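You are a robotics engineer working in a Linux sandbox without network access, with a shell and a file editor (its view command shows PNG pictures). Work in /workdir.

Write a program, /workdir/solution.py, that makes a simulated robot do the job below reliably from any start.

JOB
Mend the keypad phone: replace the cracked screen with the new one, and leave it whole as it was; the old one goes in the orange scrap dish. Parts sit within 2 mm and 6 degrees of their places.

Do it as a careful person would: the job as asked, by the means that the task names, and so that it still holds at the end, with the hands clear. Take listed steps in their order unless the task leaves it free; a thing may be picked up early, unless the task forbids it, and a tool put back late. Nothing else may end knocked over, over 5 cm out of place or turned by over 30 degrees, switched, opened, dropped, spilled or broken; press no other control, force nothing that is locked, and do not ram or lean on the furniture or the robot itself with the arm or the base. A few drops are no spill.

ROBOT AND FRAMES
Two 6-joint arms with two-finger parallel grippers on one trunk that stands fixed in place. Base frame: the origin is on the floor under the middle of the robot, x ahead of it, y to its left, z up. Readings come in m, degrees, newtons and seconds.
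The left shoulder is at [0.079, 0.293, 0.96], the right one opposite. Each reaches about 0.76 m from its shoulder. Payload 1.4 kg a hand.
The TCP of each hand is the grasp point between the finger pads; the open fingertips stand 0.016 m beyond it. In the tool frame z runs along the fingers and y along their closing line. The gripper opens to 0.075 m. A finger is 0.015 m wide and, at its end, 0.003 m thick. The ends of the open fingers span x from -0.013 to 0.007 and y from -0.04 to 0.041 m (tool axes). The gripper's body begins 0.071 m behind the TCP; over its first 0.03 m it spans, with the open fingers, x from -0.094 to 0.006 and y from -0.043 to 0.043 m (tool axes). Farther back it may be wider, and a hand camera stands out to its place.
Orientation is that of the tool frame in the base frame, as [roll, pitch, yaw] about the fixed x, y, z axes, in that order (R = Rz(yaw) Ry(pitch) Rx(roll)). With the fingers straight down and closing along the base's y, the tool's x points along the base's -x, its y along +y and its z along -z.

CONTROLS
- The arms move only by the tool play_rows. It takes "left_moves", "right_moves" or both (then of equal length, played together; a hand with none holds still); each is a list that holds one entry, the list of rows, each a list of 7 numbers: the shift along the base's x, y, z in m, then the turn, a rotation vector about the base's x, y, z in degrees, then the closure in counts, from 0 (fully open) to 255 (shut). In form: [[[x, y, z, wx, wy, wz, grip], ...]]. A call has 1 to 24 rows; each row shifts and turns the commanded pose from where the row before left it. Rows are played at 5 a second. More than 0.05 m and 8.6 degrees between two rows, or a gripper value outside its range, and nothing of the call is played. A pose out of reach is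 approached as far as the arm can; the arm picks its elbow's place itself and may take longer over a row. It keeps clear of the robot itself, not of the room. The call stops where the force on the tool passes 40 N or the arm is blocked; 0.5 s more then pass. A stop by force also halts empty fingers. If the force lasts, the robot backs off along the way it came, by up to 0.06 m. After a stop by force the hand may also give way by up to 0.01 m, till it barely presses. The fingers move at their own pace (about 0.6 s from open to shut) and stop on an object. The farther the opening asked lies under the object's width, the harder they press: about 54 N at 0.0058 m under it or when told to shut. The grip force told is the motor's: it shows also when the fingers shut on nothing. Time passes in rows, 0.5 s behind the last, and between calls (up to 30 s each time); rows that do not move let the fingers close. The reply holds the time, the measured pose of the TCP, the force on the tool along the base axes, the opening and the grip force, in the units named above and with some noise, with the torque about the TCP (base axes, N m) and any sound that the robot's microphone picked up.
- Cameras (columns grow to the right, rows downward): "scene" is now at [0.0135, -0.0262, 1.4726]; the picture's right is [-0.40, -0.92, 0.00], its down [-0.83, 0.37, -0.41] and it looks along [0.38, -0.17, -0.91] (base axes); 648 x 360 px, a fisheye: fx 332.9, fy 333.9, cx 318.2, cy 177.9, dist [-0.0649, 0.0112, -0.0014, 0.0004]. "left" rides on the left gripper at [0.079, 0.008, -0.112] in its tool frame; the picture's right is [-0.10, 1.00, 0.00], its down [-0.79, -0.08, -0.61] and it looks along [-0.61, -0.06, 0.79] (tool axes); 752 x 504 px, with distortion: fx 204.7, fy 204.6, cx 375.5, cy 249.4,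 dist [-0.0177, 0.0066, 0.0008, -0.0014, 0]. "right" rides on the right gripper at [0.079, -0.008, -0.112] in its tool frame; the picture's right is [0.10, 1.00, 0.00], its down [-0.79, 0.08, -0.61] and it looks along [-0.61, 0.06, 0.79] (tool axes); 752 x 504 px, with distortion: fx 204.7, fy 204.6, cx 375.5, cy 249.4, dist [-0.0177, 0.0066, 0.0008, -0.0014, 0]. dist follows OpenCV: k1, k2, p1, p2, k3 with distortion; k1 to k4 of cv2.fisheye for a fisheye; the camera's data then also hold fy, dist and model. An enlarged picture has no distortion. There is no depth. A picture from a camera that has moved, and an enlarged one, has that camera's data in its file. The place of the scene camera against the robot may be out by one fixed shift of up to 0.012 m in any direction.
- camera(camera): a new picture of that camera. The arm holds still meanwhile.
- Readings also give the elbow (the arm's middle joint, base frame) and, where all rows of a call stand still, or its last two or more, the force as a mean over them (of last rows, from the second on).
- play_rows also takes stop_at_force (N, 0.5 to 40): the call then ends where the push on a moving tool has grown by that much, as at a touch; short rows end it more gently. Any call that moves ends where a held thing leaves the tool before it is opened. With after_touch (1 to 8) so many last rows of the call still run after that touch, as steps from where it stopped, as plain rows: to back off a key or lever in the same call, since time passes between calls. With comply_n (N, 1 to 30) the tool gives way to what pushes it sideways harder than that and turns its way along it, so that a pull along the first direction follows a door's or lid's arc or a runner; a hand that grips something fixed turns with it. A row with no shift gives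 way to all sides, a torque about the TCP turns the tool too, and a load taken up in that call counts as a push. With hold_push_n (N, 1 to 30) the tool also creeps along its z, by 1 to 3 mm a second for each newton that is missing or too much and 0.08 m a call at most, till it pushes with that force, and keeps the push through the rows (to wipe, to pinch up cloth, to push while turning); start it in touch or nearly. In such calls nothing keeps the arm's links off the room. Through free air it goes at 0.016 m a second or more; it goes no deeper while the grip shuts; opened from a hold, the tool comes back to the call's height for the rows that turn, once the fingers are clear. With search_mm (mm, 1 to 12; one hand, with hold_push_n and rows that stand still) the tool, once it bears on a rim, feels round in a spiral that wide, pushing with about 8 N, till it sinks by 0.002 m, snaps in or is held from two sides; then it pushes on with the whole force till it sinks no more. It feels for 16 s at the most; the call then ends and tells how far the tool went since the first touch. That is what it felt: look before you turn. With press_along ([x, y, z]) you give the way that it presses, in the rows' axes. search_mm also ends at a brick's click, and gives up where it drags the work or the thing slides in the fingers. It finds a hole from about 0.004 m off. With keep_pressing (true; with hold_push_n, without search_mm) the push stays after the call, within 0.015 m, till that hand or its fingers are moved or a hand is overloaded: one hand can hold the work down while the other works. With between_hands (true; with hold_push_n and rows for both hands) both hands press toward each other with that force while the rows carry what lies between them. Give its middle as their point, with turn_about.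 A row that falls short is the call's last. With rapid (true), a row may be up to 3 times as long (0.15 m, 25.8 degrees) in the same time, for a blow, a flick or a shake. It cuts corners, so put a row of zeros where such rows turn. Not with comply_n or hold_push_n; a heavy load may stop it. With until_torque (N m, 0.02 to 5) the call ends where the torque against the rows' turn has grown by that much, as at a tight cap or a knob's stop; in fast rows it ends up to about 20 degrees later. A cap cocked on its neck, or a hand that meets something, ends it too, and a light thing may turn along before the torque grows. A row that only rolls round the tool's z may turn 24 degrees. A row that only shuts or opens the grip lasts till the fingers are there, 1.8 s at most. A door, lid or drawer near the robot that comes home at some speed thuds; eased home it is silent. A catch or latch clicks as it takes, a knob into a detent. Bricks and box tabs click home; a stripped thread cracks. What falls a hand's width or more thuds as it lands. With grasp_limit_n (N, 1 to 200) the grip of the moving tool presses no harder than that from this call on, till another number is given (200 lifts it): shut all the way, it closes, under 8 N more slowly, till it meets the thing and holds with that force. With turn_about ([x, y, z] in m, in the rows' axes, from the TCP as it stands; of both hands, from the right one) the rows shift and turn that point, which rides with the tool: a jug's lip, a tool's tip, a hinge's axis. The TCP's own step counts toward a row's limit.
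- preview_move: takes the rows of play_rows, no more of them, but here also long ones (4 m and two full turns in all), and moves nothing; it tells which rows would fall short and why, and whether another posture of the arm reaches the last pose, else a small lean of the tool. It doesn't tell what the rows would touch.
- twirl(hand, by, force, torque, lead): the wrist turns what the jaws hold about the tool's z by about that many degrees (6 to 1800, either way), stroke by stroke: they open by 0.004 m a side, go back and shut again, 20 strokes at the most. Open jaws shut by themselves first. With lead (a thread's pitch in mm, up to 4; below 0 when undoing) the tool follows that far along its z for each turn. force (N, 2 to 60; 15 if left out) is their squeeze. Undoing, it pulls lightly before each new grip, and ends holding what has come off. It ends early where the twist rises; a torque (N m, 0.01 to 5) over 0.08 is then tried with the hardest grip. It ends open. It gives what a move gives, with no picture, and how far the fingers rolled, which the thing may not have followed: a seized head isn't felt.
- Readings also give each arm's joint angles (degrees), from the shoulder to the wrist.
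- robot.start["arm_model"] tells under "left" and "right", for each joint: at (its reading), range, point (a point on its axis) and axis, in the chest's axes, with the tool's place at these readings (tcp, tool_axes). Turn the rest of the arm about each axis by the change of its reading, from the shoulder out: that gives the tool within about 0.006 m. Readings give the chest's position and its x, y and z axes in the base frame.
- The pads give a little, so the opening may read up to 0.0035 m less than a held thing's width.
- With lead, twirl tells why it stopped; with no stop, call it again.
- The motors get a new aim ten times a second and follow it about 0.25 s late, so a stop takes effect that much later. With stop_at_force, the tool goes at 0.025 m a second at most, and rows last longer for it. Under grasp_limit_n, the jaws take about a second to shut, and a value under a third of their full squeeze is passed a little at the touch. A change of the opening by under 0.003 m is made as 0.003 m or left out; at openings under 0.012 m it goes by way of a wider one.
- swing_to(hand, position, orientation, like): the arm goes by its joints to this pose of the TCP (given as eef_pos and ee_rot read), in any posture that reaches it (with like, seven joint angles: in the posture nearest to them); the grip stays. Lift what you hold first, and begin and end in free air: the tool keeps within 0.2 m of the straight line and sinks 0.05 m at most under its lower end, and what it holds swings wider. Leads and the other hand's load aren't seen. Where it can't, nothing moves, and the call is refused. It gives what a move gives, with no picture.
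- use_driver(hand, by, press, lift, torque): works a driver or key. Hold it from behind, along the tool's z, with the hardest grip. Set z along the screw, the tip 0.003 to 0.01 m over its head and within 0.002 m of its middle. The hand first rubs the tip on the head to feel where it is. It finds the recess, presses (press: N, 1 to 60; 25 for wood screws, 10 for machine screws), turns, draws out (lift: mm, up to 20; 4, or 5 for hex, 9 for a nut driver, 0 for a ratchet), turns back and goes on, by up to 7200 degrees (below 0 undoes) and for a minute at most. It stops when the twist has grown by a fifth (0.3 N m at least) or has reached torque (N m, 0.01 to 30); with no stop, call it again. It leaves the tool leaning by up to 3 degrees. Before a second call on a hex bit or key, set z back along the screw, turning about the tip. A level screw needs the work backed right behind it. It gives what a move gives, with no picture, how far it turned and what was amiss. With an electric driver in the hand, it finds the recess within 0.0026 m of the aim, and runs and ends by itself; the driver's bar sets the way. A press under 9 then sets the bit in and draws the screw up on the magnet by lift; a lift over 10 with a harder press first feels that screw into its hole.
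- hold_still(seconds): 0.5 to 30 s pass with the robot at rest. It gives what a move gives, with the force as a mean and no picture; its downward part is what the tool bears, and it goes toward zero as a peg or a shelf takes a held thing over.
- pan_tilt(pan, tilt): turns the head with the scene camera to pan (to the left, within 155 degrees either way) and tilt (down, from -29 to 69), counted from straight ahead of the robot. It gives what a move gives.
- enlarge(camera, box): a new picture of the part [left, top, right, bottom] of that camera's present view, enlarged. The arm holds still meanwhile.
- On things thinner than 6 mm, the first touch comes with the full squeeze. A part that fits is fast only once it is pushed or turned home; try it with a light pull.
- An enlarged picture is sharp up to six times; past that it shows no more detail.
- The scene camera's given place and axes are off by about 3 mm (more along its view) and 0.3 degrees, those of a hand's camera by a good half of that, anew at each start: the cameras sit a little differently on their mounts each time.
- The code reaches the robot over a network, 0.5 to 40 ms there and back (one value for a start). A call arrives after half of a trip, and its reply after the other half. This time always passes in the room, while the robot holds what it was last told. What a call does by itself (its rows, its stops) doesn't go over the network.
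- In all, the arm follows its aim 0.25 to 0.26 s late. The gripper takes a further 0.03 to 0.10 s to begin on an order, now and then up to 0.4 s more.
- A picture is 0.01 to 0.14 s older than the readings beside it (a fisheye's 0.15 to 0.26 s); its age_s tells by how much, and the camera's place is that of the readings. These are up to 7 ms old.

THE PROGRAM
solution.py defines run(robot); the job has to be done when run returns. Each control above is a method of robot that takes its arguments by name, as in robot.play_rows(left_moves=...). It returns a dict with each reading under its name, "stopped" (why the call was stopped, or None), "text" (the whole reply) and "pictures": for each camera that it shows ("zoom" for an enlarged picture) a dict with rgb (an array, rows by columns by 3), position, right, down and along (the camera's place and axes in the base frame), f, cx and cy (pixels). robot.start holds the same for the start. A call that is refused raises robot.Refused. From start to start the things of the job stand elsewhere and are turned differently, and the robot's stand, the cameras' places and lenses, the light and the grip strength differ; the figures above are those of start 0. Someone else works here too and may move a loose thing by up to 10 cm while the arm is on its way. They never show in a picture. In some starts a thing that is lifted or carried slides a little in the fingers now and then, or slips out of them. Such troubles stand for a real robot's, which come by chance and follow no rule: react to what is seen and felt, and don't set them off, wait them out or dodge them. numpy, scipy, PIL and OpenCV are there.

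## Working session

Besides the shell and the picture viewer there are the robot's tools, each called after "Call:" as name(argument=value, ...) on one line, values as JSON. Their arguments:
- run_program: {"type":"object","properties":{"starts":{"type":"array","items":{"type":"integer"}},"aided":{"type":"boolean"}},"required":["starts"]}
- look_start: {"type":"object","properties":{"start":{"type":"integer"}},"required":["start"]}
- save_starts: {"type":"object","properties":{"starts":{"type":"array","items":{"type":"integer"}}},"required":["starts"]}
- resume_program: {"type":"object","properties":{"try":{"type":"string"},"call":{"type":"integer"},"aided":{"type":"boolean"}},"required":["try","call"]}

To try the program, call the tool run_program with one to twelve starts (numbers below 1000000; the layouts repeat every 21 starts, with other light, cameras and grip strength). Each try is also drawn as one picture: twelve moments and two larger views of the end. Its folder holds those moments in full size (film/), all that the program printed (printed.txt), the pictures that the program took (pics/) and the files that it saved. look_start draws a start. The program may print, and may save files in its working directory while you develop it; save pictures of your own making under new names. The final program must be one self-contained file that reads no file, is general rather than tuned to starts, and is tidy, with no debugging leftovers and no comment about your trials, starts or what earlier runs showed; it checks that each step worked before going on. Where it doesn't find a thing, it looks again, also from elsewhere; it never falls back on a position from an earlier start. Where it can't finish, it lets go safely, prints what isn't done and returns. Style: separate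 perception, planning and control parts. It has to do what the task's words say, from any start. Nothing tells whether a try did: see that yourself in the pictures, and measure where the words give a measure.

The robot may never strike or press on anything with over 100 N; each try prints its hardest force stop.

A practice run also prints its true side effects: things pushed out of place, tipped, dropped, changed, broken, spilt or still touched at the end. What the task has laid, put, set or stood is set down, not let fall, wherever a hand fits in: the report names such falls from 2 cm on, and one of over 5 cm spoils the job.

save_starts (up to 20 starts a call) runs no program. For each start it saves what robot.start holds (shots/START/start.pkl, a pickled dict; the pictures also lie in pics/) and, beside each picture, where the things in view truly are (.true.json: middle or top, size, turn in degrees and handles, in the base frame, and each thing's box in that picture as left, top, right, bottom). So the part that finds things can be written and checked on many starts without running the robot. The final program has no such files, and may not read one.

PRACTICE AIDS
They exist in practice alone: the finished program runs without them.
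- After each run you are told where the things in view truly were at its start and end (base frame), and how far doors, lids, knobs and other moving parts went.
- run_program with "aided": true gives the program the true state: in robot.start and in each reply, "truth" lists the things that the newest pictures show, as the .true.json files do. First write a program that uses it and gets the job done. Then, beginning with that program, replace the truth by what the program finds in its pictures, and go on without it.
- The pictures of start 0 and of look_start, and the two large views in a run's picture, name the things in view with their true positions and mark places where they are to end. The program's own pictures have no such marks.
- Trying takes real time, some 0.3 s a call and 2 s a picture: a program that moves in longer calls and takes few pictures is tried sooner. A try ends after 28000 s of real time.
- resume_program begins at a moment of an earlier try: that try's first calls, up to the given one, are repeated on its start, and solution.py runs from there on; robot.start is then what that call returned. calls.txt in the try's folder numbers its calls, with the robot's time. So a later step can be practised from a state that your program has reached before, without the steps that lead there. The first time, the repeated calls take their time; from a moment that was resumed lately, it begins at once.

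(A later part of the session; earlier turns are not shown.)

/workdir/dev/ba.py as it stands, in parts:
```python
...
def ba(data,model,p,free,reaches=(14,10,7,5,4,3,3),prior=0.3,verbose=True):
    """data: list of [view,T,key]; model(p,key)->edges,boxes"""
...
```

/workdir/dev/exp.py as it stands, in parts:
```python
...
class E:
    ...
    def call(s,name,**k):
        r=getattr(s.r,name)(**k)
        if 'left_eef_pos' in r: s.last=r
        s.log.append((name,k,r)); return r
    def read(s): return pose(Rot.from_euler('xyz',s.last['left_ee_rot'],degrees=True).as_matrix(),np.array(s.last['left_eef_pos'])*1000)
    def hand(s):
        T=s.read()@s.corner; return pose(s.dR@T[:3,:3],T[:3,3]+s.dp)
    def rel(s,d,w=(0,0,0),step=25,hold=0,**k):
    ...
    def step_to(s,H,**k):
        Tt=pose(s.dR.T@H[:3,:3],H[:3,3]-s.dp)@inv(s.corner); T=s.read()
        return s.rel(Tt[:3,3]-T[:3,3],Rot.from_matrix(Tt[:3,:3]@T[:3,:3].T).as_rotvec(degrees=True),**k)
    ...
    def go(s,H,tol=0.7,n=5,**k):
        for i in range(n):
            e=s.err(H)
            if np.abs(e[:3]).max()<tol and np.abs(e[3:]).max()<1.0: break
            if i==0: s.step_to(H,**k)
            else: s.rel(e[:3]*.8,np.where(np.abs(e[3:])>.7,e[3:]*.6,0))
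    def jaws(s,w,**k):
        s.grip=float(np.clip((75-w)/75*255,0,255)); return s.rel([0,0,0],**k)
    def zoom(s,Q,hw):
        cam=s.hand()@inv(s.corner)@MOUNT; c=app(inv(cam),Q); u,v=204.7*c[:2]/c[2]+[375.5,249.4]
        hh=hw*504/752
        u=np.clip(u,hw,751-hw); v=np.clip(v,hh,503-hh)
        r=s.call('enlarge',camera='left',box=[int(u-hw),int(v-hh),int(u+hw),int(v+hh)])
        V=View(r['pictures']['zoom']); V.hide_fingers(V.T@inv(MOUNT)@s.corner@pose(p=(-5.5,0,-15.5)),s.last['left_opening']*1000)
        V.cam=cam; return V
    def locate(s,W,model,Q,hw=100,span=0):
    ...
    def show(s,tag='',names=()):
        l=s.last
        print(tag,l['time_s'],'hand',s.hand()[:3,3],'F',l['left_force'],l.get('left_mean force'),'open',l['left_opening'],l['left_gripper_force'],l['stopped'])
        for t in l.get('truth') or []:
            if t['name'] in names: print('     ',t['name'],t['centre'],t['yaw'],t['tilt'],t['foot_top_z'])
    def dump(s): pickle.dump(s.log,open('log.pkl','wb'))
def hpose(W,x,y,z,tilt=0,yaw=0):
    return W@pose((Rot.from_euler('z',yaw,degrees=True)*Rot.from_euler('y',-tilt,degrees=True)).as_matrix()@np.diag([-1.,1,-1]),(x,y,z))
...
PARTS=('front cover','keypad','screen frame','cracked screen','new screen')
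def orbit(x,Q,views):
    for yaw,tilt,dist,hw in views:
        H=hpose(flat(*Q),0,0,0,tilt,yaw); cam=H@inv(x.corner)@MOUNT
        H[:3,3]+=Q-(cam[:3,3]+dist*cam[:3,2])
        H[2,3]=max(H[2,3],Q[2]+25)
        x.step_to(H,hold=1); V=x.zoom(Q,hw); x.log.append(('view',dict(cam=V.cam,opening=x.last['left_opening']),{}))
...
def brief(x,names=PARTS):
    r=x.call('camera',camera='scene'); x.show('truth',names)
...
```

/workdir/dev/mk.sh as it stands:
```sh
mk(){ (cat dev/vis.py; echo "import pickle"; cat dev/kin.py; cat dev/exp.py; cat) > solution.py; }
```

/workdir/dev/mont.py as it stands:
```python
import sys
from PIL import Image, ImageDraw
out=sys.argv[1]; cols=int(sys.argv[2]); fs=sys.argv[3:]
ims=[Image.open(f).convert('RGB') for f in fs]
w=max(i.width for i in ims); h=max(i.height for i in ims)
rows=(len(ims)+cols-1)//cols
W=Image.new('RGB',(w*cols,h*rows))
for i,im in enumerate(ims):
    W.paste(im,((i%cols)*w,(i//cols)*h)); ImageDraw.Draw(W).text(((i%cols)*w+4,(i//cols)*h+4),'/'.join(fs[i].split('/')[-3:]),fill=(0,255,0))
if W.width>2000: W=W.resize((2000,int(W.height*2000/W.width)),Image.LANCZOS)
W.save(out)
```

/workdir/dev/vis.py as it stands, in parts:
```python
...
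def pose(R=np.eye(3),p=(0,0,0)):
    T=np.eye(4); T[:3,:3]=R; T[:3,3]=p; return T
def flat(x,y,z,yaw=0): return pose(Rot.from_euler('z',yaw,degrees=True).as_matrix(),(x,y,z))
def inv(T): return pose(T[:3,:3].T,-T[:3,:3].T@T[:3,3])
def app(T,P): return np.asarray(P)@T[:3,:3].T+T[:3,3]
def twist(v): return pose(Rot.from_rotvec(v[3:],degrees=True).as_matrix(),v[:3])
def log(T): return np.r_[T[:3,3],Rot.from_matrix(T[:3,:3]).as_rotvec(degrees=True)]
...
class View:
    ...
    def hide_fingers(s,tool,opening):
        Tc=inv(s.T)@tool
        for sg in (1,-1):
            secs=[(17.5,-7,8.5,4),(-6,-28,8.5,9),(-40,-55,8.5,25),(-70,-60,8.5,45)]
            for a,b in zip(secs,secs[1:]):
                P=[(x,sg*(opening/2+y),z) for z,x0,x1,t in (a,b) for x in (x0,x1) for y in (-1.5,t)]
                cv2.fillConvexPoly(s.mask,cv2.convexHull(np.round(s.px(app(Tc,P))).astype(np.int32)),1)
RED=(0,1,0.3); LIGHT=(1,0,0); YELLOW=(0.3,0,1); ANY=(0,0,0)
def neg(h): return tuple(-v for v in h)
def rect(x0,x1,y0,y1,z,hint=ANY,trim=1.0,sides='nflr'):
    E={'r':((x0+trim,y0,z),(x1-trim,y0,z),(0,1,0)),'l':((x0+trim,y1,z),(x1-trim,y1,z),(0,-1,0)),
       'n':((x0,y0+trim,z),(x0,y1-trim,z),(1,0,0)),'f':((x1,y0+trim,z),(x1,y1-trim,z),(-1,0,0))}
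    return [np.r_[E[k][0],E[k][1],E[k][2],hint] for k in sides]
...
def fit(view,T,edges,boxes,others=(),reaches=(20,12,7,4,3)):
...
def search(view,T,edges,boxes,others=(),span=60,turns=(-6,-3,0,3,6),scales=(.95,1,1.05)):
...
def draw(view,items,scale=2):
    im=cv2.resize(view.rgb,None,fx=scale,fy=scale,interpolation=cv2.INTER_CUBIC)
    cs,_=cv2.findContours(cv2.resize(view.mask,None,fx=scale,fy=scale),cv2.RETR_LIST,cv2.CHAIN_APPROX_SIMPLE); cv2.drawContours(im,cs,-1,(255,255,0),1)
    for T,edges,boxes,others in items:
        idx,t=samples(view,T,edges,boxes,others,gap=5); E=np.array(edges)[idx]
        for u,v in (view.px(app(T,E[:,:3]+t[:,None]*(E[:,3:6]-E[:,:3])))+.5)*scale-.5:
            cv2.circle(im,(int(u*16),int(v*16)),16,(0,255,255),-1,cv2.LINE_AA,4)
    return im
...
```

View /tmp/m.png

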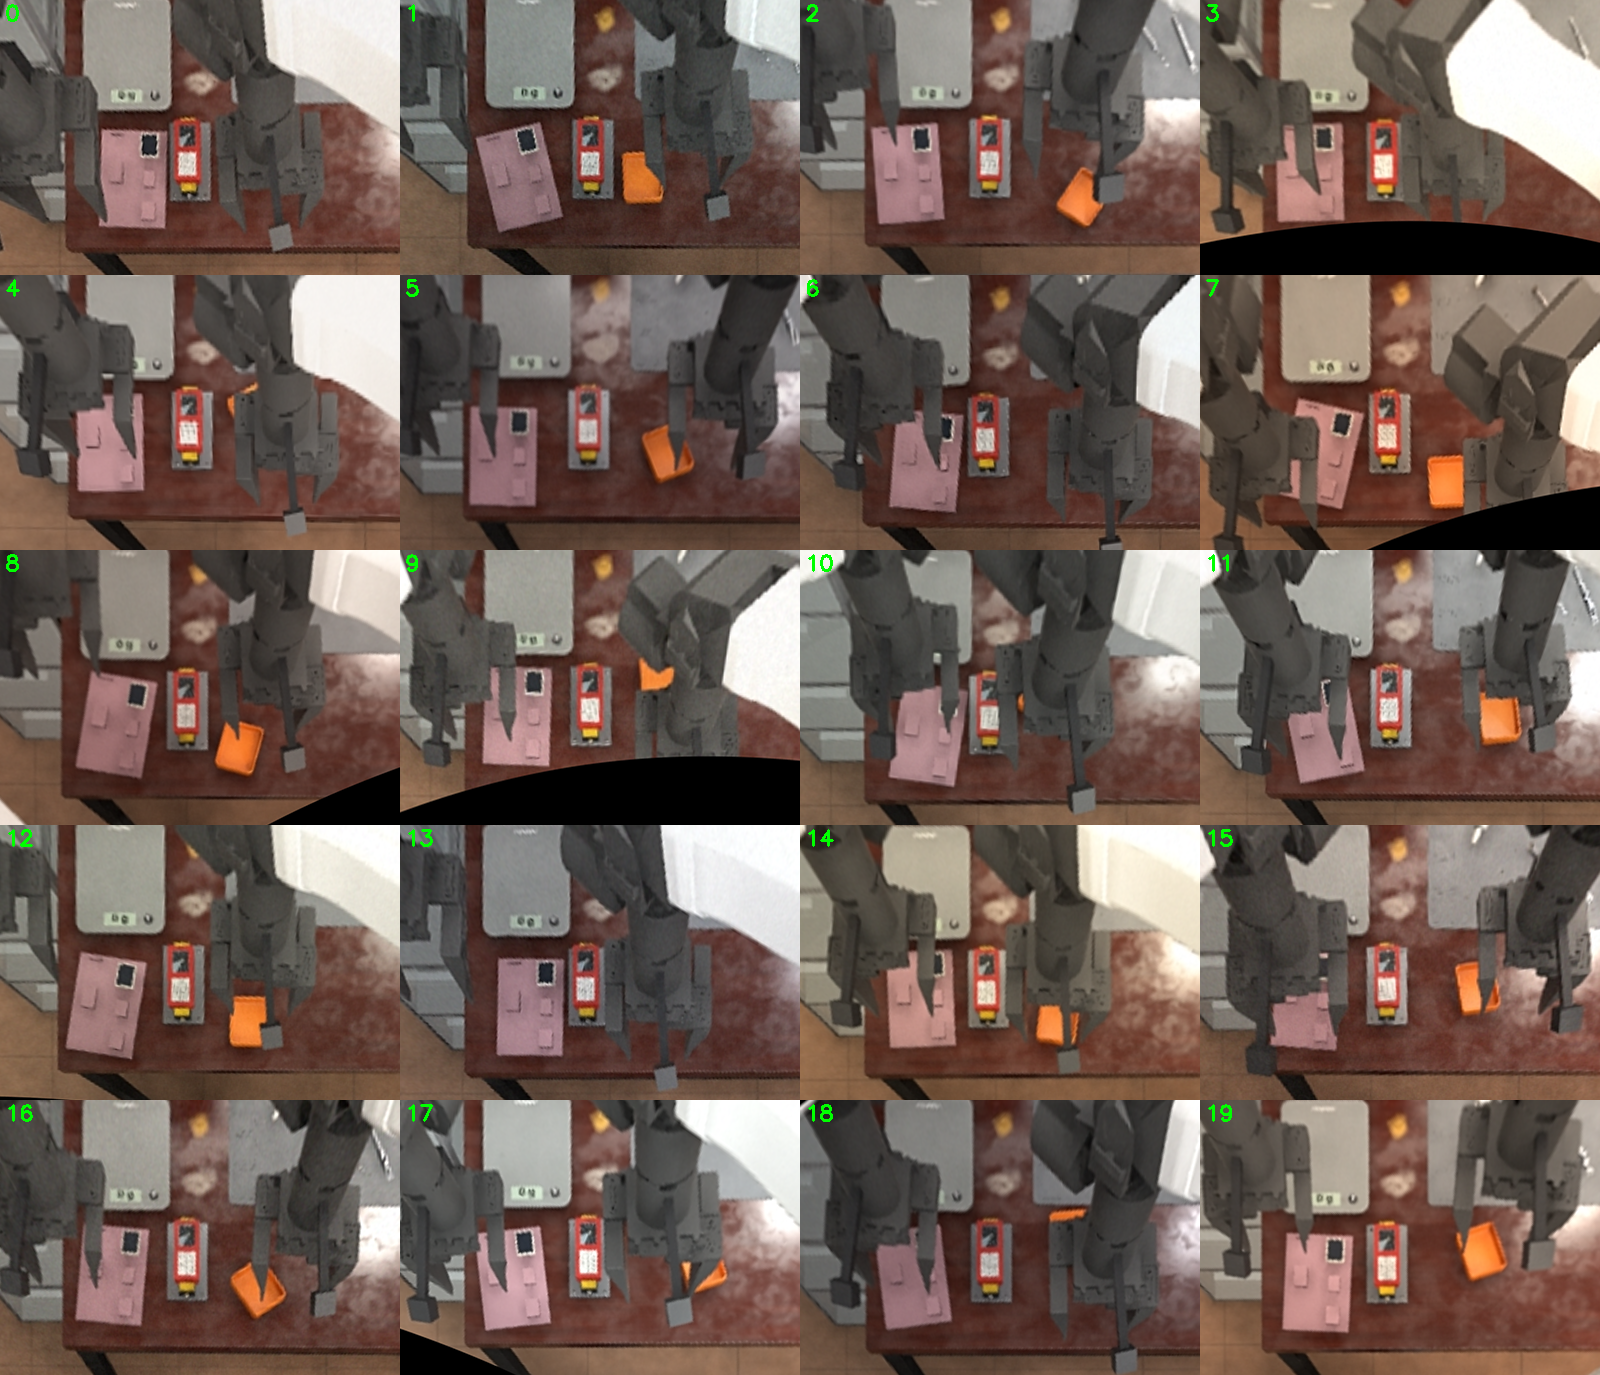

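```bash
cd /workdir; cat >> dev/exp.py <<'EOF'
def truth(x,name):
    r=x.call('camera',camera='left')
    for t in r['truth']:
        if t['name']==name: return t
EOF
source dev/mk.sh; mk <<'EOF'
def run(robot):
    x=E(robot); W=flat(415,0,750); x.grip=255
    x.dp=np.array([-2,7,-2.]); x.dR=twist([0,0,0,1.2,3.0,4.2])[:3,:3]
    M=flat(386,162,750,4)
    x.go(hpose(M,30,31,40,3),n=2)
    for i in range(2):
        t=truth(x,'screen frame'); print(t)
        d=app(M,(30,31,0))-np.array(t['centre'])*1000; x.rel([d[0],d[1],0],[0,0,-86-t['yaw']])
    x.zoom(app(M,(30,31,20)),110)
    for i in range(14):
        t=truth(x,'screen frame'); print(t); x.show()
        h=t['foot_top_z'][0]*1000-764
        if h<0.6: break
        x.rel([0,0,-max(1.5,h*.6)])
    x.jaws(56); x.rel([0,0,40]); x.show('',PARTS); x.jaws(75)
    orbit(x,app(M,(20,0,14)),[(0,0,230,100),(-45,10,230,100),(-90,10,230,100)])
    x.dp=np.array([0.2,12.8,-2.6])
    orbit(x,np.array([425,0,783.]),[(0,0,195,80),(0,15,200,80),(-45,10,200,80),(-90,0,210,85),(-90,30,230,75),(-130,10,210,80),(30,5,200,80)])
    x.step_to(hpose(W,20,0,70,10))
    x.zoom(np.array([442,0,783.]),50)
    brief(x)
    x.dump()
EOF
```

```text
(no output)
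```

Call:
resume_program(try="011_start2", call=108, aided=true)

```text
start 2: the program ran to its end; ended at 117 s after 44 calls; force stops 0; side effects: none; picture: runs/012_start2/film.png
truly, at the start (base frame, m): new screen middle [0.446, 0.132, 0.766], turned -86.0 degrees; keypad middle [0.388, 0.0, 0.786], turned -90.0 degrees; front cover middle [0.415, 0.0, 0.784], turned -90.0 degrees; cracked screen middle [0.442, 0.0, 0.783], turned -90.0 degrees; orange scrap dish top [0.334, -0.184, 0.754], turned -124.0 degrees; screen rest middle [0.386, 0.162, 0.757], turned -86.0 degrees; scrap dish middle [0.334, -0.184, 0.76], turned -124.0 degrees; kitchen scale tare button middle [0.534, 0.065, 0.769], slid to -0.0 (shut 0.0, open 0.002); kitchen scale middle [0.62, 0.12, 0.759], turned -90.0 degrees
truly, at the end (base frame, m): new screen middle [0.446, 0.132, 0.766], turned -86.0 degrees; keypad middle [0.388, 0.192, 0.769], turned -86.0 degrees; screen frame middle [0.415, 0.194, 0.766], turned -86.0 degrees; front cover middle [0.402, -0.073, 0.754], turned -90.0 degrees; cracked screen middle [0.442, 0.0, 0.783], turned -90.0 degrees; orange scrap dish top [0.334, -0.184, 0.754], turned -124.0 degrees; kitchen scale tare button middle [0.534, 0.065, 0.769], slid to -0.0 (shut 0.0, open 0.002); screen rest middle [0.386, 0.162, 0.757], turned -86.0 degrees; scrap dish middle [0.334, -0.184, 0.76], turned -124.0 degrees; kitchen scale middle [0.62, 0.12, 0.759], turned -90.0 degrees; glue cap middle [0.704, -0.175, 0.763], turned -122.0 degrees; glue tube middle [0.753, -0.198, 0.763], turned -123.0 degrees; precision screwdriver middle [0.641, -0.317, 0.758], turned -57.0 degrees; scrap parts tub middle [0.81, 0.025, 0.77],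 turned -90.0 degrees; silicone work mat middle [0.678, -0.302, 0.751], turned -90.0 degrees; good parts tub middle [0.81, 0.15, 0.77], turned -90.0 degrees
truly, parts that move: kitchen scale tare button slides from 0 (shut) to 2 (open) mm: -0 at the start, -0 to -0 on the way, -0 at the end
{'name': 'screen frame', 'centre': [0.413, 0.192, 0.793], 'size': [0.044, 0.108, 0.006], 'yaw': -86.0, 'tilt': 3, 'foot_top_z': [0.788, 0.797]}
{'name': 'screen frame', 'centre': [0.413, 0.193, 0.793], 'size': [0.044, 0.108, 0.006], 'yaw': -86.0, 'tilt': 3, 'foot_top_z': [0.788, 0.797]}
{'name': 'screen frame', 'centre': [0.413, 0.194, 0.793], 'size': [0.044, 0.108, 0.006], 'yaw': -86.0, 'tilt': 3, 'foot_top_z': [0.788, 0.797]}
 84.0 hand [414.17 197.97 789.27] F [1.9, -1.0, -0.1] None open 0.0431 21.4 None
{'name': 'screen frame', 'centre': [0.414, 0.194, 0.779], 'size': [0.044, 0.108, 0.006], 'yaw': -86.0, 'tilt': 2, 'foot_top_z': [0.775, 0.783]}
 85.0 hand [414.01 198.5  775.18] F [-0.7, -0.1, 1.2] None open 0.0431 21.6 None
{'name': 'screen frame', 'centre': [0.414, 0.194, 0.772], 'size': [0.044, 0.108, 0.006], 'yaw': -86.0, 'tilt': 2, 'foot_top_z': [0.768, 0.777]}
 85.8 hand [414.04 197.78 769.08] F [0.0, -0.4, 0.9] None open 0.0431 21.6 None
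{'name': 'screen frame', 'centre': [0.414, 0.194, 0.771], 'size': [0.044, 0.108, 0.006], 'yaw': -86.0, 'tilt': 3, 'foot_top_z': [0.767, 0.775]}
 86.5 hand [414.34 197.58 767.58] F [-0.2, 0.7, 0.0] None open 0.0431 21.8 None
{'name': 'screen frame', 'centre': [0.414, 0.194, 0.769], 'size': [0.044, 0.108, 0.006], 'yaw': -86.0, 'tilt': 3, 'foot_top_z': [0.765, 0.774]}
 87.3 hand [414.64 197.77 765.88] F [-0.9, 0.0, 0.8] None open 0.0431 21.7 None
{'name': 'screen frame', 'centre': [0.415, 0.194, 0.767], 'size': [0.044, 0.108, 0.006], 'yaw': -86.0, 'tilt': 3, 'foot_top_z': [0.763, 0.771]}
 88.1 hand [415.24 198.27 763.68] F [0.6, -0.7, 1.0] None open 0.0431 21.1 None
 90.0 hand [414.59 199.44 796.78] F [1.1, -1.2, -1.1] None open 0.056 0.2 None
      new screen [0.446, 0.132, 0.766] -86.0 0 [0.764, 0.768]
      keypad [0.388, 0.192, 0.769] -86.0 0 [0.765, 0.773]
      screen frame [0.415, 0.194, 0.766] -86.0 0 [0.763, 0.769]
      front cover [0.402, -0.073, 0.754] -90.0 0 [0.75, 0.758]
      cracked screen [0.442, 0.0, 0.783] -90.0 0 [0.781, 0.785]
truth 116.8 hand [433.07  -2.36 824.56] F [-7.5, 6.7, -1.9] None open 0.075 0.1 None
      new screen [0.446, 0.132, 0.766] -86.0 0 [0.764, 0.768]
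      keypad [0.388, 0.192, 0.769] -86.0 0 [0.765, 0.773]
      screen frame [0.415, 0.194, 0.766] -86.0 0 [0.763, 0.769]
      front cover [0.402, -0.073, 0.754] -90.0 0 [0.75, 0.758]
      cracked screen [0.442, 0.0, 0.783] -90.0 0 [0.781, 0.785]
```

```bash
cd /workdir/runs/012_start2; ls pics/*zoom.png; P=$(ls pics/*zoom.png | head -4); python ../../dev/mont.py /tmp/m.png 2 $P;  P=$(ls pics/*zoom.png | tail -8); python ../../dev/mont.py /tmp/m2.png 2 $P
```

```text
pics/126_zoom.png
pics/134_zoom.png
pics/151_zoom.png
pics/153_zoom.png
pics/156_zoom.png
pics/158_zoom.png
pics/160_zoom.png
pics/163_zoom.png
pics/165_zoom.png
pics/167_zoom.png
pics/170_zoom.png
pics/172_zoom.png
pics/175_zoom.png
```

View /tmp/m.png

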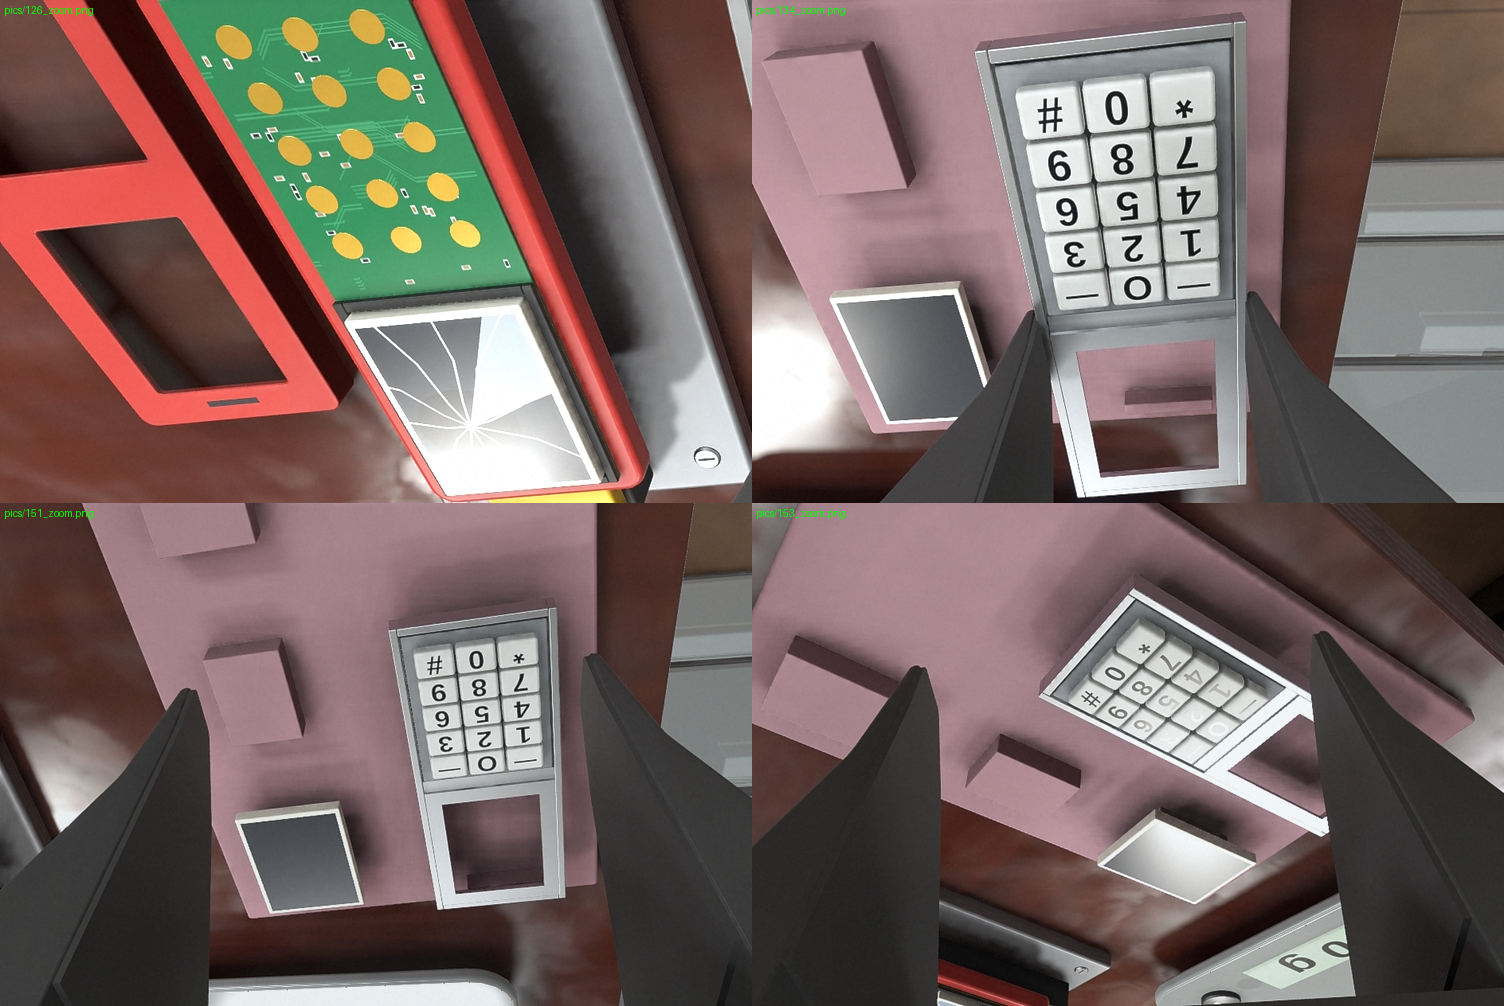

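View /tmp/m2.png

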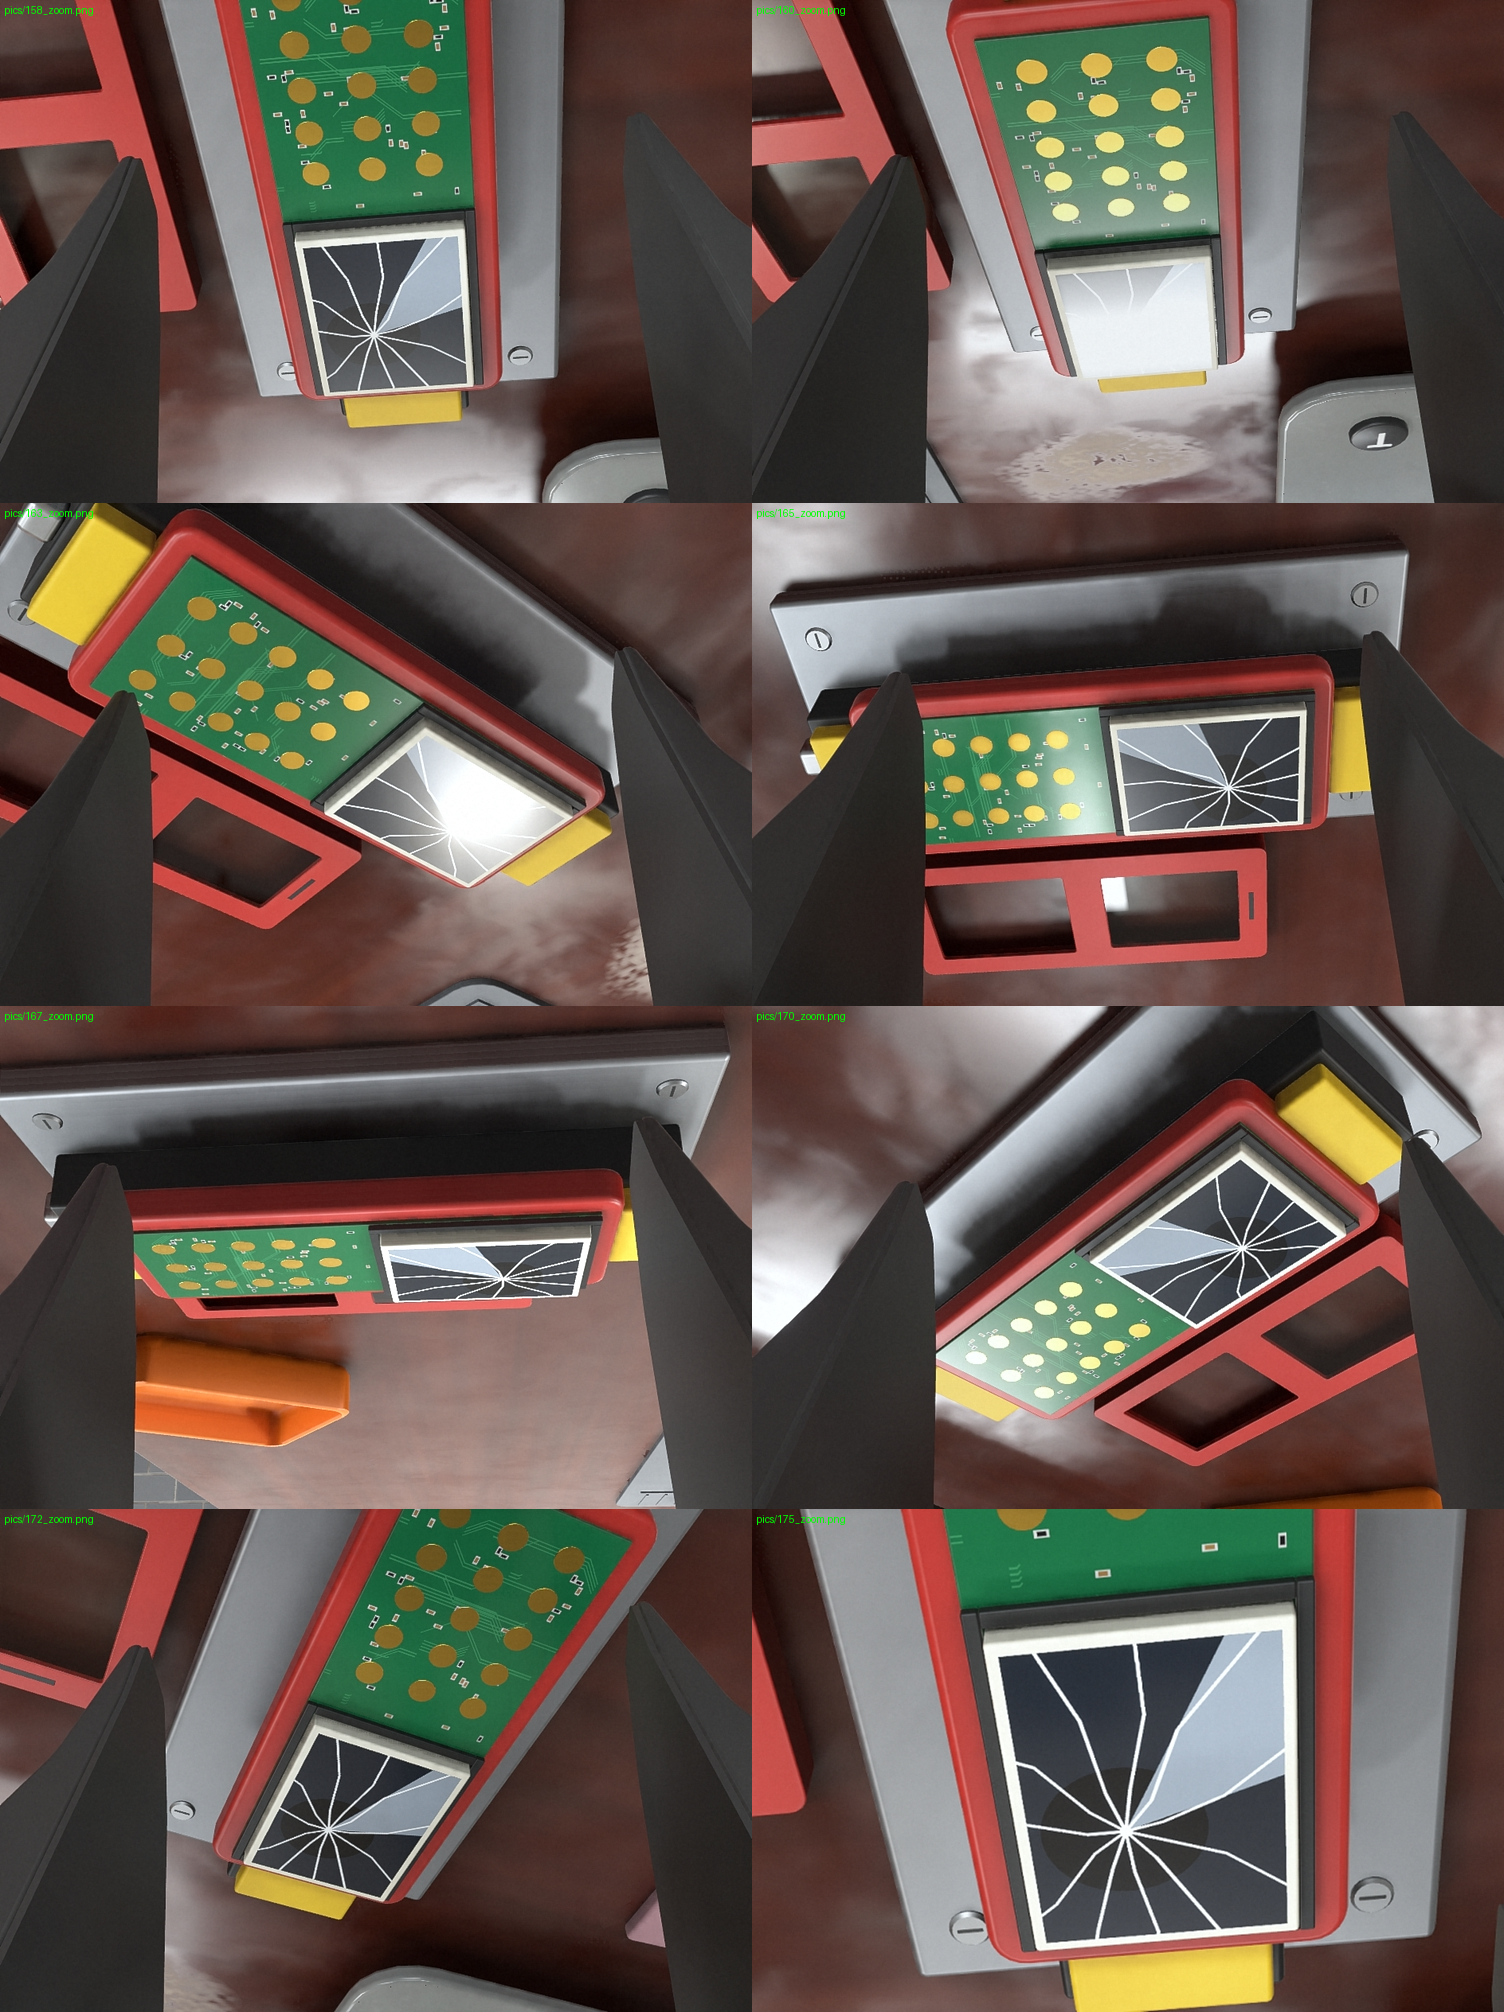

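```bash
cd /workdir; cat >> dev/ba.py <<'EOF'
import pickle
from PIL import Image
MOUNT=pose(Rot.from_matrix(np.array([[-.098,.995,0],[-.7866,-.078,-.6127],[-.6097,-.06,.7903]]).T).as_matrix(),(79,7.7,-112.4))
def views_of(run,W,sel=slice(None)):
    L=pickle.load(open(f'/workdir/runs/{run}/log.pkl','rb')); data=[]
    for i,(n,k,r) in enumerate(L):
        if n=='view':
            V=View(L[i-1][2]['pictures']['zoom']); V.hide_fingers(V.T@inv(MOUNT)@pose(p=(3.7-5.5,1,.7)),k['opening']*1000)
            data.append([V,inv(k['cam'])@W,0])
    return data[sel]
def disc(x,y,z,r,hint,n=8):
    a=np.arange(n)*2*np.pi/n; out=[]
    for c,s in zip(np.cos(a),np.sin(a)):
        m=np.array([x+r*c,y+r*s,z]); t=np.array([-s,c,0])*.3
        out.append(np.r_[m-t,m+t,-c,-s,0,hint])
    return out
def show(data,model,p,scale=1):
    for i,(v,T,k) in enumerate(data):
        e,b=model(p,k); Image.fromarray(draw(v,[(T,e,b,())],scale)).save(f'/tmp/f{i}.png')
def start_fit(data,model,p,span=90):
    for d in data:
        e,b=model(p,d[2]); d[1]=search(d[0],d[1],e,b,span=span); d[1],q,n=fit(d[0],d[1],e,b); print(round(q,2),n,end='; ')
    print()
EOF
cat > dev/t9.py <<'EOF'
from ba import *
data=views_of('012_start2',flat(415,0,750),slice(3,None))
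p=dict(sb=23,sw=23.8,sl=55.5,pz=8,px=75.7,pw=39.4,j0=56,j1=69,jw=14,jt=27.3,b0=-51,bw=19.5,bz=31,r0=2.7,rz=31,sc=27,st=35,gl=20.5,gw=15.5,gx=-44,gd=8.6,gy=11,gr=2.7)
def model(p,k,pads=True):
    e=rect(-p['sl'],p['sl'],-p['sw'],p['sw'],p['sb'],RED,4)+rect(-p['px'],p['px'],-p['pw'],p['pw'],p['pz'],ANY,2)
    e+=rect(p['j0'],p['j1'],-p['jw'],p['jw'],p['jt'],YELLOW,1,'flr')+rect(-p['j1'],-p['j0'],-p['jw'],p['jw'],p['jt'],YELLOW,1,'nlr')
    e+=rect(p['b0'],p['r0'],-p['bw'],p['bw'],p['bz'],neg(RED),1,'nlr')+rect(p['b0'],p['r0'],-p['bw'],p['bw'],p['rz'],(1,-1,.5),1,'f')
    e+=rect(p['sc']-p['gl'],p['sc']+p['gl'],-p['gw'],p['gw'],p['st'],neg(LIGHT),1)
    if pads:
      for i in range(5):
        for j in (-1,0,1): e+=disc(p['gx']+i*p['gd'],j*p['gy'],p['bz'],p['gr'],(.5,.7,.7))
    return e,[(5,49,-17,17,30,35),(-55.5,55.5,-23.3,23.3,22.4,30.3),(-75,75,-40,40,0,8),(-68,68,-14,14,22,27),(-71,71,-16,16,0,22)]
start_fit(data,lambda p,k:model(p,k,False),p)
p=ba(data,lambda p,k:model(p,k,False),p,['b0','bw','bz','r0','rz','gl','gw','st'])
show(data,model,p)
pickle.dump((data,p),open('/tmp/board_ba.pkl','wb'))
EOF
cd dev; python t9.py; cd ..; python dev/mont.py /tmp/m.png 2 /tmp/f[0-3].png
```

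```text
0.85 278; 0.64 287; 0.64 268; 0.88 232; 0.89 229; 0.86 221; 0.81 262; 
[0.94 0.79 0.85 0.96 0.97 0.86 1.  ]
b0=-51.69(0.03), bw=19.29(0.01), bz=30.79(0.02), r0=2.58(0.03), rz=31.40(0.05), gl=20.58(0.02), gw=15.41(0.01), st=35.47(0.02)
```

View /tmp/m.png

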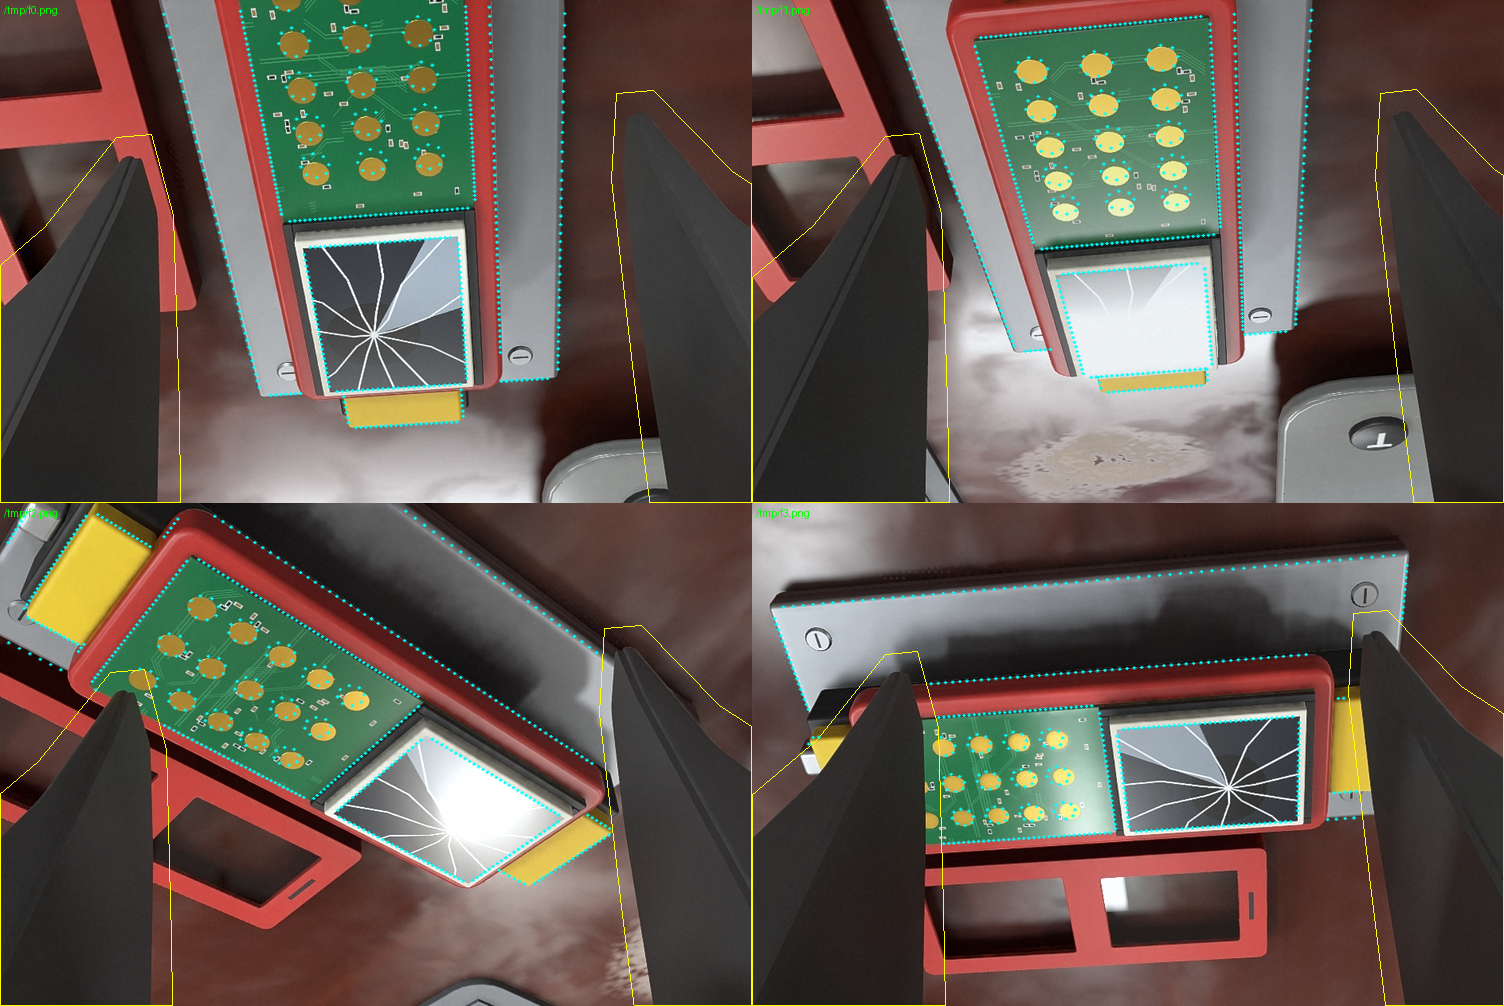

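```bash
cd /workdir; cat >> dev/t9.py <<'EOF'
p['gd']=9.0
p=ba(data,model,p,['b0','bw','bz','r0','rz','gl','gw','st','gx','gd','gy','gr'])
pickle.dump((data,p),open('/tmp/board_ba.pkl','wb'))
EOF
cd dev; python t9.py | tail -2; cd ..
cat >> dev/exp.py <<'EOF'
def disc(x,y,z,r,hint,n=8):
    a=np.arange(n)*2*np.pi/n; out=[]
    for c,s in zip(np.cos(a),np.sin(a)):
        m=np.array([x+r*c,y+r*s,z]); t=np.array([-s,c,0])*.3
        out.append(np.r_[m-t,m+t,-c,-s,0,hint])
    return out
def m_board(screen=True):
    e=rect(-55.5,55.5,-23.8,23.8,23,RED,4)+rect(-75.7,75.7,-39.4,39.4,8,ANY,2)
    e+=rect(56,69,-14,14,27.3,YELLOW,1,'flr')+rect(-69,-56,-14,14,27.3,YELLOW,1,'nlr')
    e+=rect(-51.7,2.6,-19.3,19.3,30.8,neg(RED),1,'nlr')+rect(-51.7,2.6,-19.3,19.3,31.4,(1,-1,.5),1,'f')
    if screen: e+=rect(6.45,47.55,-15.42,15.42,35.4,neg(LIGHT),1)
    for i in range(5):
        for j in (-1,0,1): e+=disc(-44+i*9,j*11,30.9,2.6,(.5,.7,.7))
    return e,[(5,49,-17,17,30,35)]*screen+[(-55.5,55.5,-23.3,23.3,22.4,30.3),(-75,75,-40,40,0,8),(-68,68,-14,14,22,27),(-71,71,-16,16,0,22)]
EOF
source dev/mk.sh; mk <<'EOF'
def run(robot):
    x=E(robot); W=flat(415,0,750); x.grip=0
    x.dp=np.array([-1,11.2,-3.6]); x.dR=twist([0,0,0,1.2,3.0,4.0])[:3,:3]
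    m=m_board(); Q=(10,0,33)
    x.locate(W,m,Q,100,60)
    x.jaws(44)
    x.go(hpose(W,27,0,45,8)); x.locate(W,m,Q,100)
    x.go(hpose(W,27,0,36.0,8),tol=.5,step=5); x.locate(W,m,Q,100); x.show()
    for i in range(10):
        x.rel([0,0,-1]); x.rel([0,0,0]); x.locate(W,m,Q,100); x.show(); print('    read',x.read()[:3,3])
    r=x.jaws(0,grasp_limit_n=20); x.show('grip',PARTS); x.locate(W,m,Q,100)
    for i in range(8):
        r=x.rel([0,0,2]); x.show('up')
    x.zoom(app(W,(27,0,45)),70)
    x.rel([0,0,30]); x.zoom(app(W,(27,0,45)),110); x.show('up',PARTS)
    x.dump()
EOF
```

```text
[0.94 0.83 0.8  0.92 0.92 0.86 1.  ]
b0=-51.86(0.03), bw=19.17(0.01), bz=31.37(0.02), r0=2.57(0.03), rz=31.49(0.04), gl=20.56(0.02), gw=15.45(0.01), st=35.55(0.02), gx=-44.24(0.02), gd=9.02(0.01), gy=10.98(0.01), gr=2.57(0.01)
```

Call:
resume_program(try="012_start2", call=152, aided=true)

```text
start 2: the program ran to its end; ended at 150 s after 55 calls; force stops 0; side effects: none; picture: runs/013_start2/film.png
truly, at the start (base frame, m): new screen middle [0.446, 0.132, 0.766], turned -86.0 degrees; keypad middle [0.388, 0.0, 0.786], turned -90.0 degrees; front cover middle [0.415, 0.0, 0.784], turned -90.0 degrees; cracked screen middle [0.442, 0.0, 0.783], turned -90.0 degrees; orange scrap dish top [0.334, -0.184, 0.754], turned -124.0 degrees; screen rest middle [0.386, 0.162, 0.757], turned -86.0 degrees; scrap dish middle [0.334, -0.184, 0.76], turned -124.0 degrees; kitchen scale tare button middle [0.534, 0.065, 0.769], slid to -0.0 (shut 0.0, open 0.002); kitchen scale middle [0.62, 0.12, 0.759], turned -90.0 degrees
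truly, at the end (base frame, m): new screen middle [0.446, 0.132, 0.766], turned -86.0 degrees; keypad middle [0.388, 0.192, 0.769], turned -86.0 degrees; screen frame middle [0.415, 0.194, 0.766], turned -86.0 degrees; front cover middle [0.402, -0.073, 0.754], turned -90.0 degrees; cracked screen middle [0.442, 0.0, 0.783], turned -90.0 degrees; orange scrap dish top [0.334, -0.184, 0.754], turned -124.0 degrees; kitchen scale tare button middle [0.534, 0.065, 0.769], slid to -0.0 (shut 0.0, open 0.002); screen rest middle [0.386, 0.162, 0.757], turned -86.0 degrees; kitchen scale middle [0.62, 0.12, 0.759], turned -90.0 degrees; scrap dish middle [0.334, -0.184, 0.76], turned -124.0 degrees; glue cap middle [0.704, -0.175, 0.763], turned -122.0 degrees; glue tube middle [0.753, -0.198, 0.763], turned -123.0 degrees; scrap parts tub middle [0.81, 0.025, 0.77], turned -90.0 degrees; precision screwdriver middle [0.641, -0.317, 0.758], turned -57.0 degrees; silicone work mat middle [0.678, -0.302, 0.751], turned -90.0 degrees; good parts tub middle [0.81, 0.15, 0.77], turned -90.0 degrees
truly, parts that move: kitchen scale tare button slides from 0 (shut) to 2 (open) mm: -0 at the start, -0 to -0 on the way, -0 at the end
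0.2] [-1.3, 0.96, 0.39] open 0.0441 0.0 None
    read [444.5 -12.8 805. ]
  locate q 0.98 n 297 hand [27.76 -0.35 34.21] dp [-1.53 11.7  -4.08] dR [0.62 3.12 3.74]
 136.8 hand [442.76  -0.35 784.21] F [-1.3, 1.4, 0.7] [-1.21, 0.16, 0.33] open 0.0441 0.1 None
    read [444.8 -13.  804.9]
  locate q 0.99 n 295 hand [27.7  -0.28 32.73] dp [-1.39 11.77 -3.86] dR [0.67 3.19 3.74]
 138.3 hand [442.7   -0.28 782.73] F [-2.0, 1.0, 0.6] [-1.01, 1.13, -0.04] open 0.0441 0.0 None
    read [444.6 -13.  803.2]
  locate q 0.99 n 296 hand [28.14 -0.57 31.57] dp [-1.35 11.68 -3.82] dR [0.62 3.15 3.74]
 139.9 hand [443.14  -0.57 781.57] F [-1.9, 2.4, 0.8] [-3.58, 2.59, 0.24] open 0.0441 0.0 None
    read [445.  -13.2 802. ]
  locate q 0.99 n 295 hand [28.19 -0.58 31.53] dp [-1.3  11.67 -3.76] dR [0.59 3.16 3.75]
 141.4 hand [443.19  -0.58 781.53] F [-1.5, 2.1, -0.2] [-2.28, 1.66, 0.52] open 0.0441 0.1 None
    read [445.  -13.2 801.9]
grip 142.7 hand [443.62  -0.44 781.12] F [2.0, -1.4, 1.7] [2.48, -2.19, 1.08] open 0.0386 16.2 None
      new screen [0.446, 0.132, 0.766] -86.0 0 [0.764, 0.768]
      keypad [0.388, 0.192, 0.769] -86.0 0 [0.765, 0.773]
      screen frame [0.415, 0.194, 0.766] -86.0 0 [0.763, 0.769]
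      front cover [0.402, -0.073, 0.754] -90.0 0 [0.75, 0.758]
      cracked screen [0.442, 0.0, 0.783] -90.0 0 [0.781, 0.785]
  locate q 0.97 n 302 hand [28.92  0.25 30.8 ] dp [-1.   12.36 -4.08] dR [0.66 3.18 3.79]
up 143.5 hand [443.85   0.25 780.9 ] F [3.0, -1.8, 0.9] None open 0.0386 16.5 None
up 144.2 hand [443.25  -0.25 781.3 ] F [-0.5, 0.3, -1.5] None open 0.0386 16.9 None
up 144.9 hand [443.82   0.75 780.9 ] F [-3.4, 2.0, -1.7] None open 0.0386 16.7 None
up 145.7 hand [443.62   0.85 781.4 ] F [0.0, -0.3, -4.5] None open 0.0386 16.8 None
up 146.4 hand [443.52   0.75 781.4 ] F [-2.9, 3.3, -3.5] None open 0.0386 17.0 None
up 147.1 hand [442.24   0.21 781.41] F [-9.5, 8.7, -6.5] None open 0.0386 16.8 None
up 147.9 hand [443.66   1.38 781.71] F [-2.7, 1.3, -2.7] None open 0.0386 17.0 None
up 148.6 hand [443.56   1.38 782.01] F [-1.2, 2.1, -4.6] None open 0.0386 16.9 None
up 149.6 hand [443.06   1.8  783.23] F [-7.6, 6.6, -14.2] None open 0.0386 16.9 None
      new screen [0.446, 0.132, 0.766] -86.0 0 [0.764, 0.768]
      keypad [0.388, 0.192, 0.769] -86.0 0 [0.765, 0.773]
      screen frame [0.415, 0.194, 0.766] -86.0 0 [0.763, 0.769]
      front cover [0.402, -0.073, 0.754] -90.0 0 [0.75, 0.758]
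      cracked screen [0.442, 0.0, 0.783] -90.0 0 [0.781, 0.785]
```

```bash
cd /workdir; sed -i 's/e+=rect(-51.7,2.6,-19.3,19.3,30.8,neg(RED),1,.nlr.)+rect(-51.7,2.6,-19.3,19.3,31.4,(1,-1,.5),1,.f.)/e+=rect(-51.8,2.6,-19.2,19.2,31.0,neg(RED),1,"nlr")+rect(-51.7,2.6,-19.3,19.3,31.2,(1,-1,.5),1,"f")/; s/disc(-44+i\*9,j\*11,30.9,2.6/disc(-44.2+i*9,j*11,31.1,2.57/' dev/exp.py
source dev/mk.sh; mk <<'EOF'
def run(robot):
    x=E(robot); W=flat(415,0,750); x.grip=0
    x.dp=np.array([-1,11.2,-3.6]); x.dR=twist([0,0,0,1.2,3.0,4.0])[:3,:3]
    m=m_board(); Q=(10,0,33)
    x.locate(W,m,Q,100,60)
    x.jaws(44)
    x.go(hpose(W,27,0,45,8)); x.locate(W,m,Q,100)
    x.go(hpose(W,27,0,36.0,8),tol=.5,step=5); x.locate(W,m,Q,100); x.show()
    for i in range(10):
        if x.hand()[2,3]<784.5: break
        x.rel([0,0,-1]); x.locate(W,m,Q,100); x.show()
    x.jaws(37)
    for i in range(8):
        x.rel([0,0,-1]); x.locate(W,m,Q,100); x.show()
    r=x.jaws(0,grasp_limit_n=20); x.show('grip',PARTS); x.locate(W,m,Q,100)
    for i in range(12):
        r=x.rel([0,0,2]); x.show('up')
    x.zoom(app(W,(27,0,45)),70)
    x.rel([0,0,30]); x.zoom(app(W,(27,0,45)),110); x.show('up',PARTS)
    orbit(x,np.array([440,0,783.]),[(0,-5,215,80),(-45,0,215,80),(-90,0,215,85),(-90,-10,215,60),(-130,0,215,80)])
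    x.dump()
EOF
```

```text
(no output)
```

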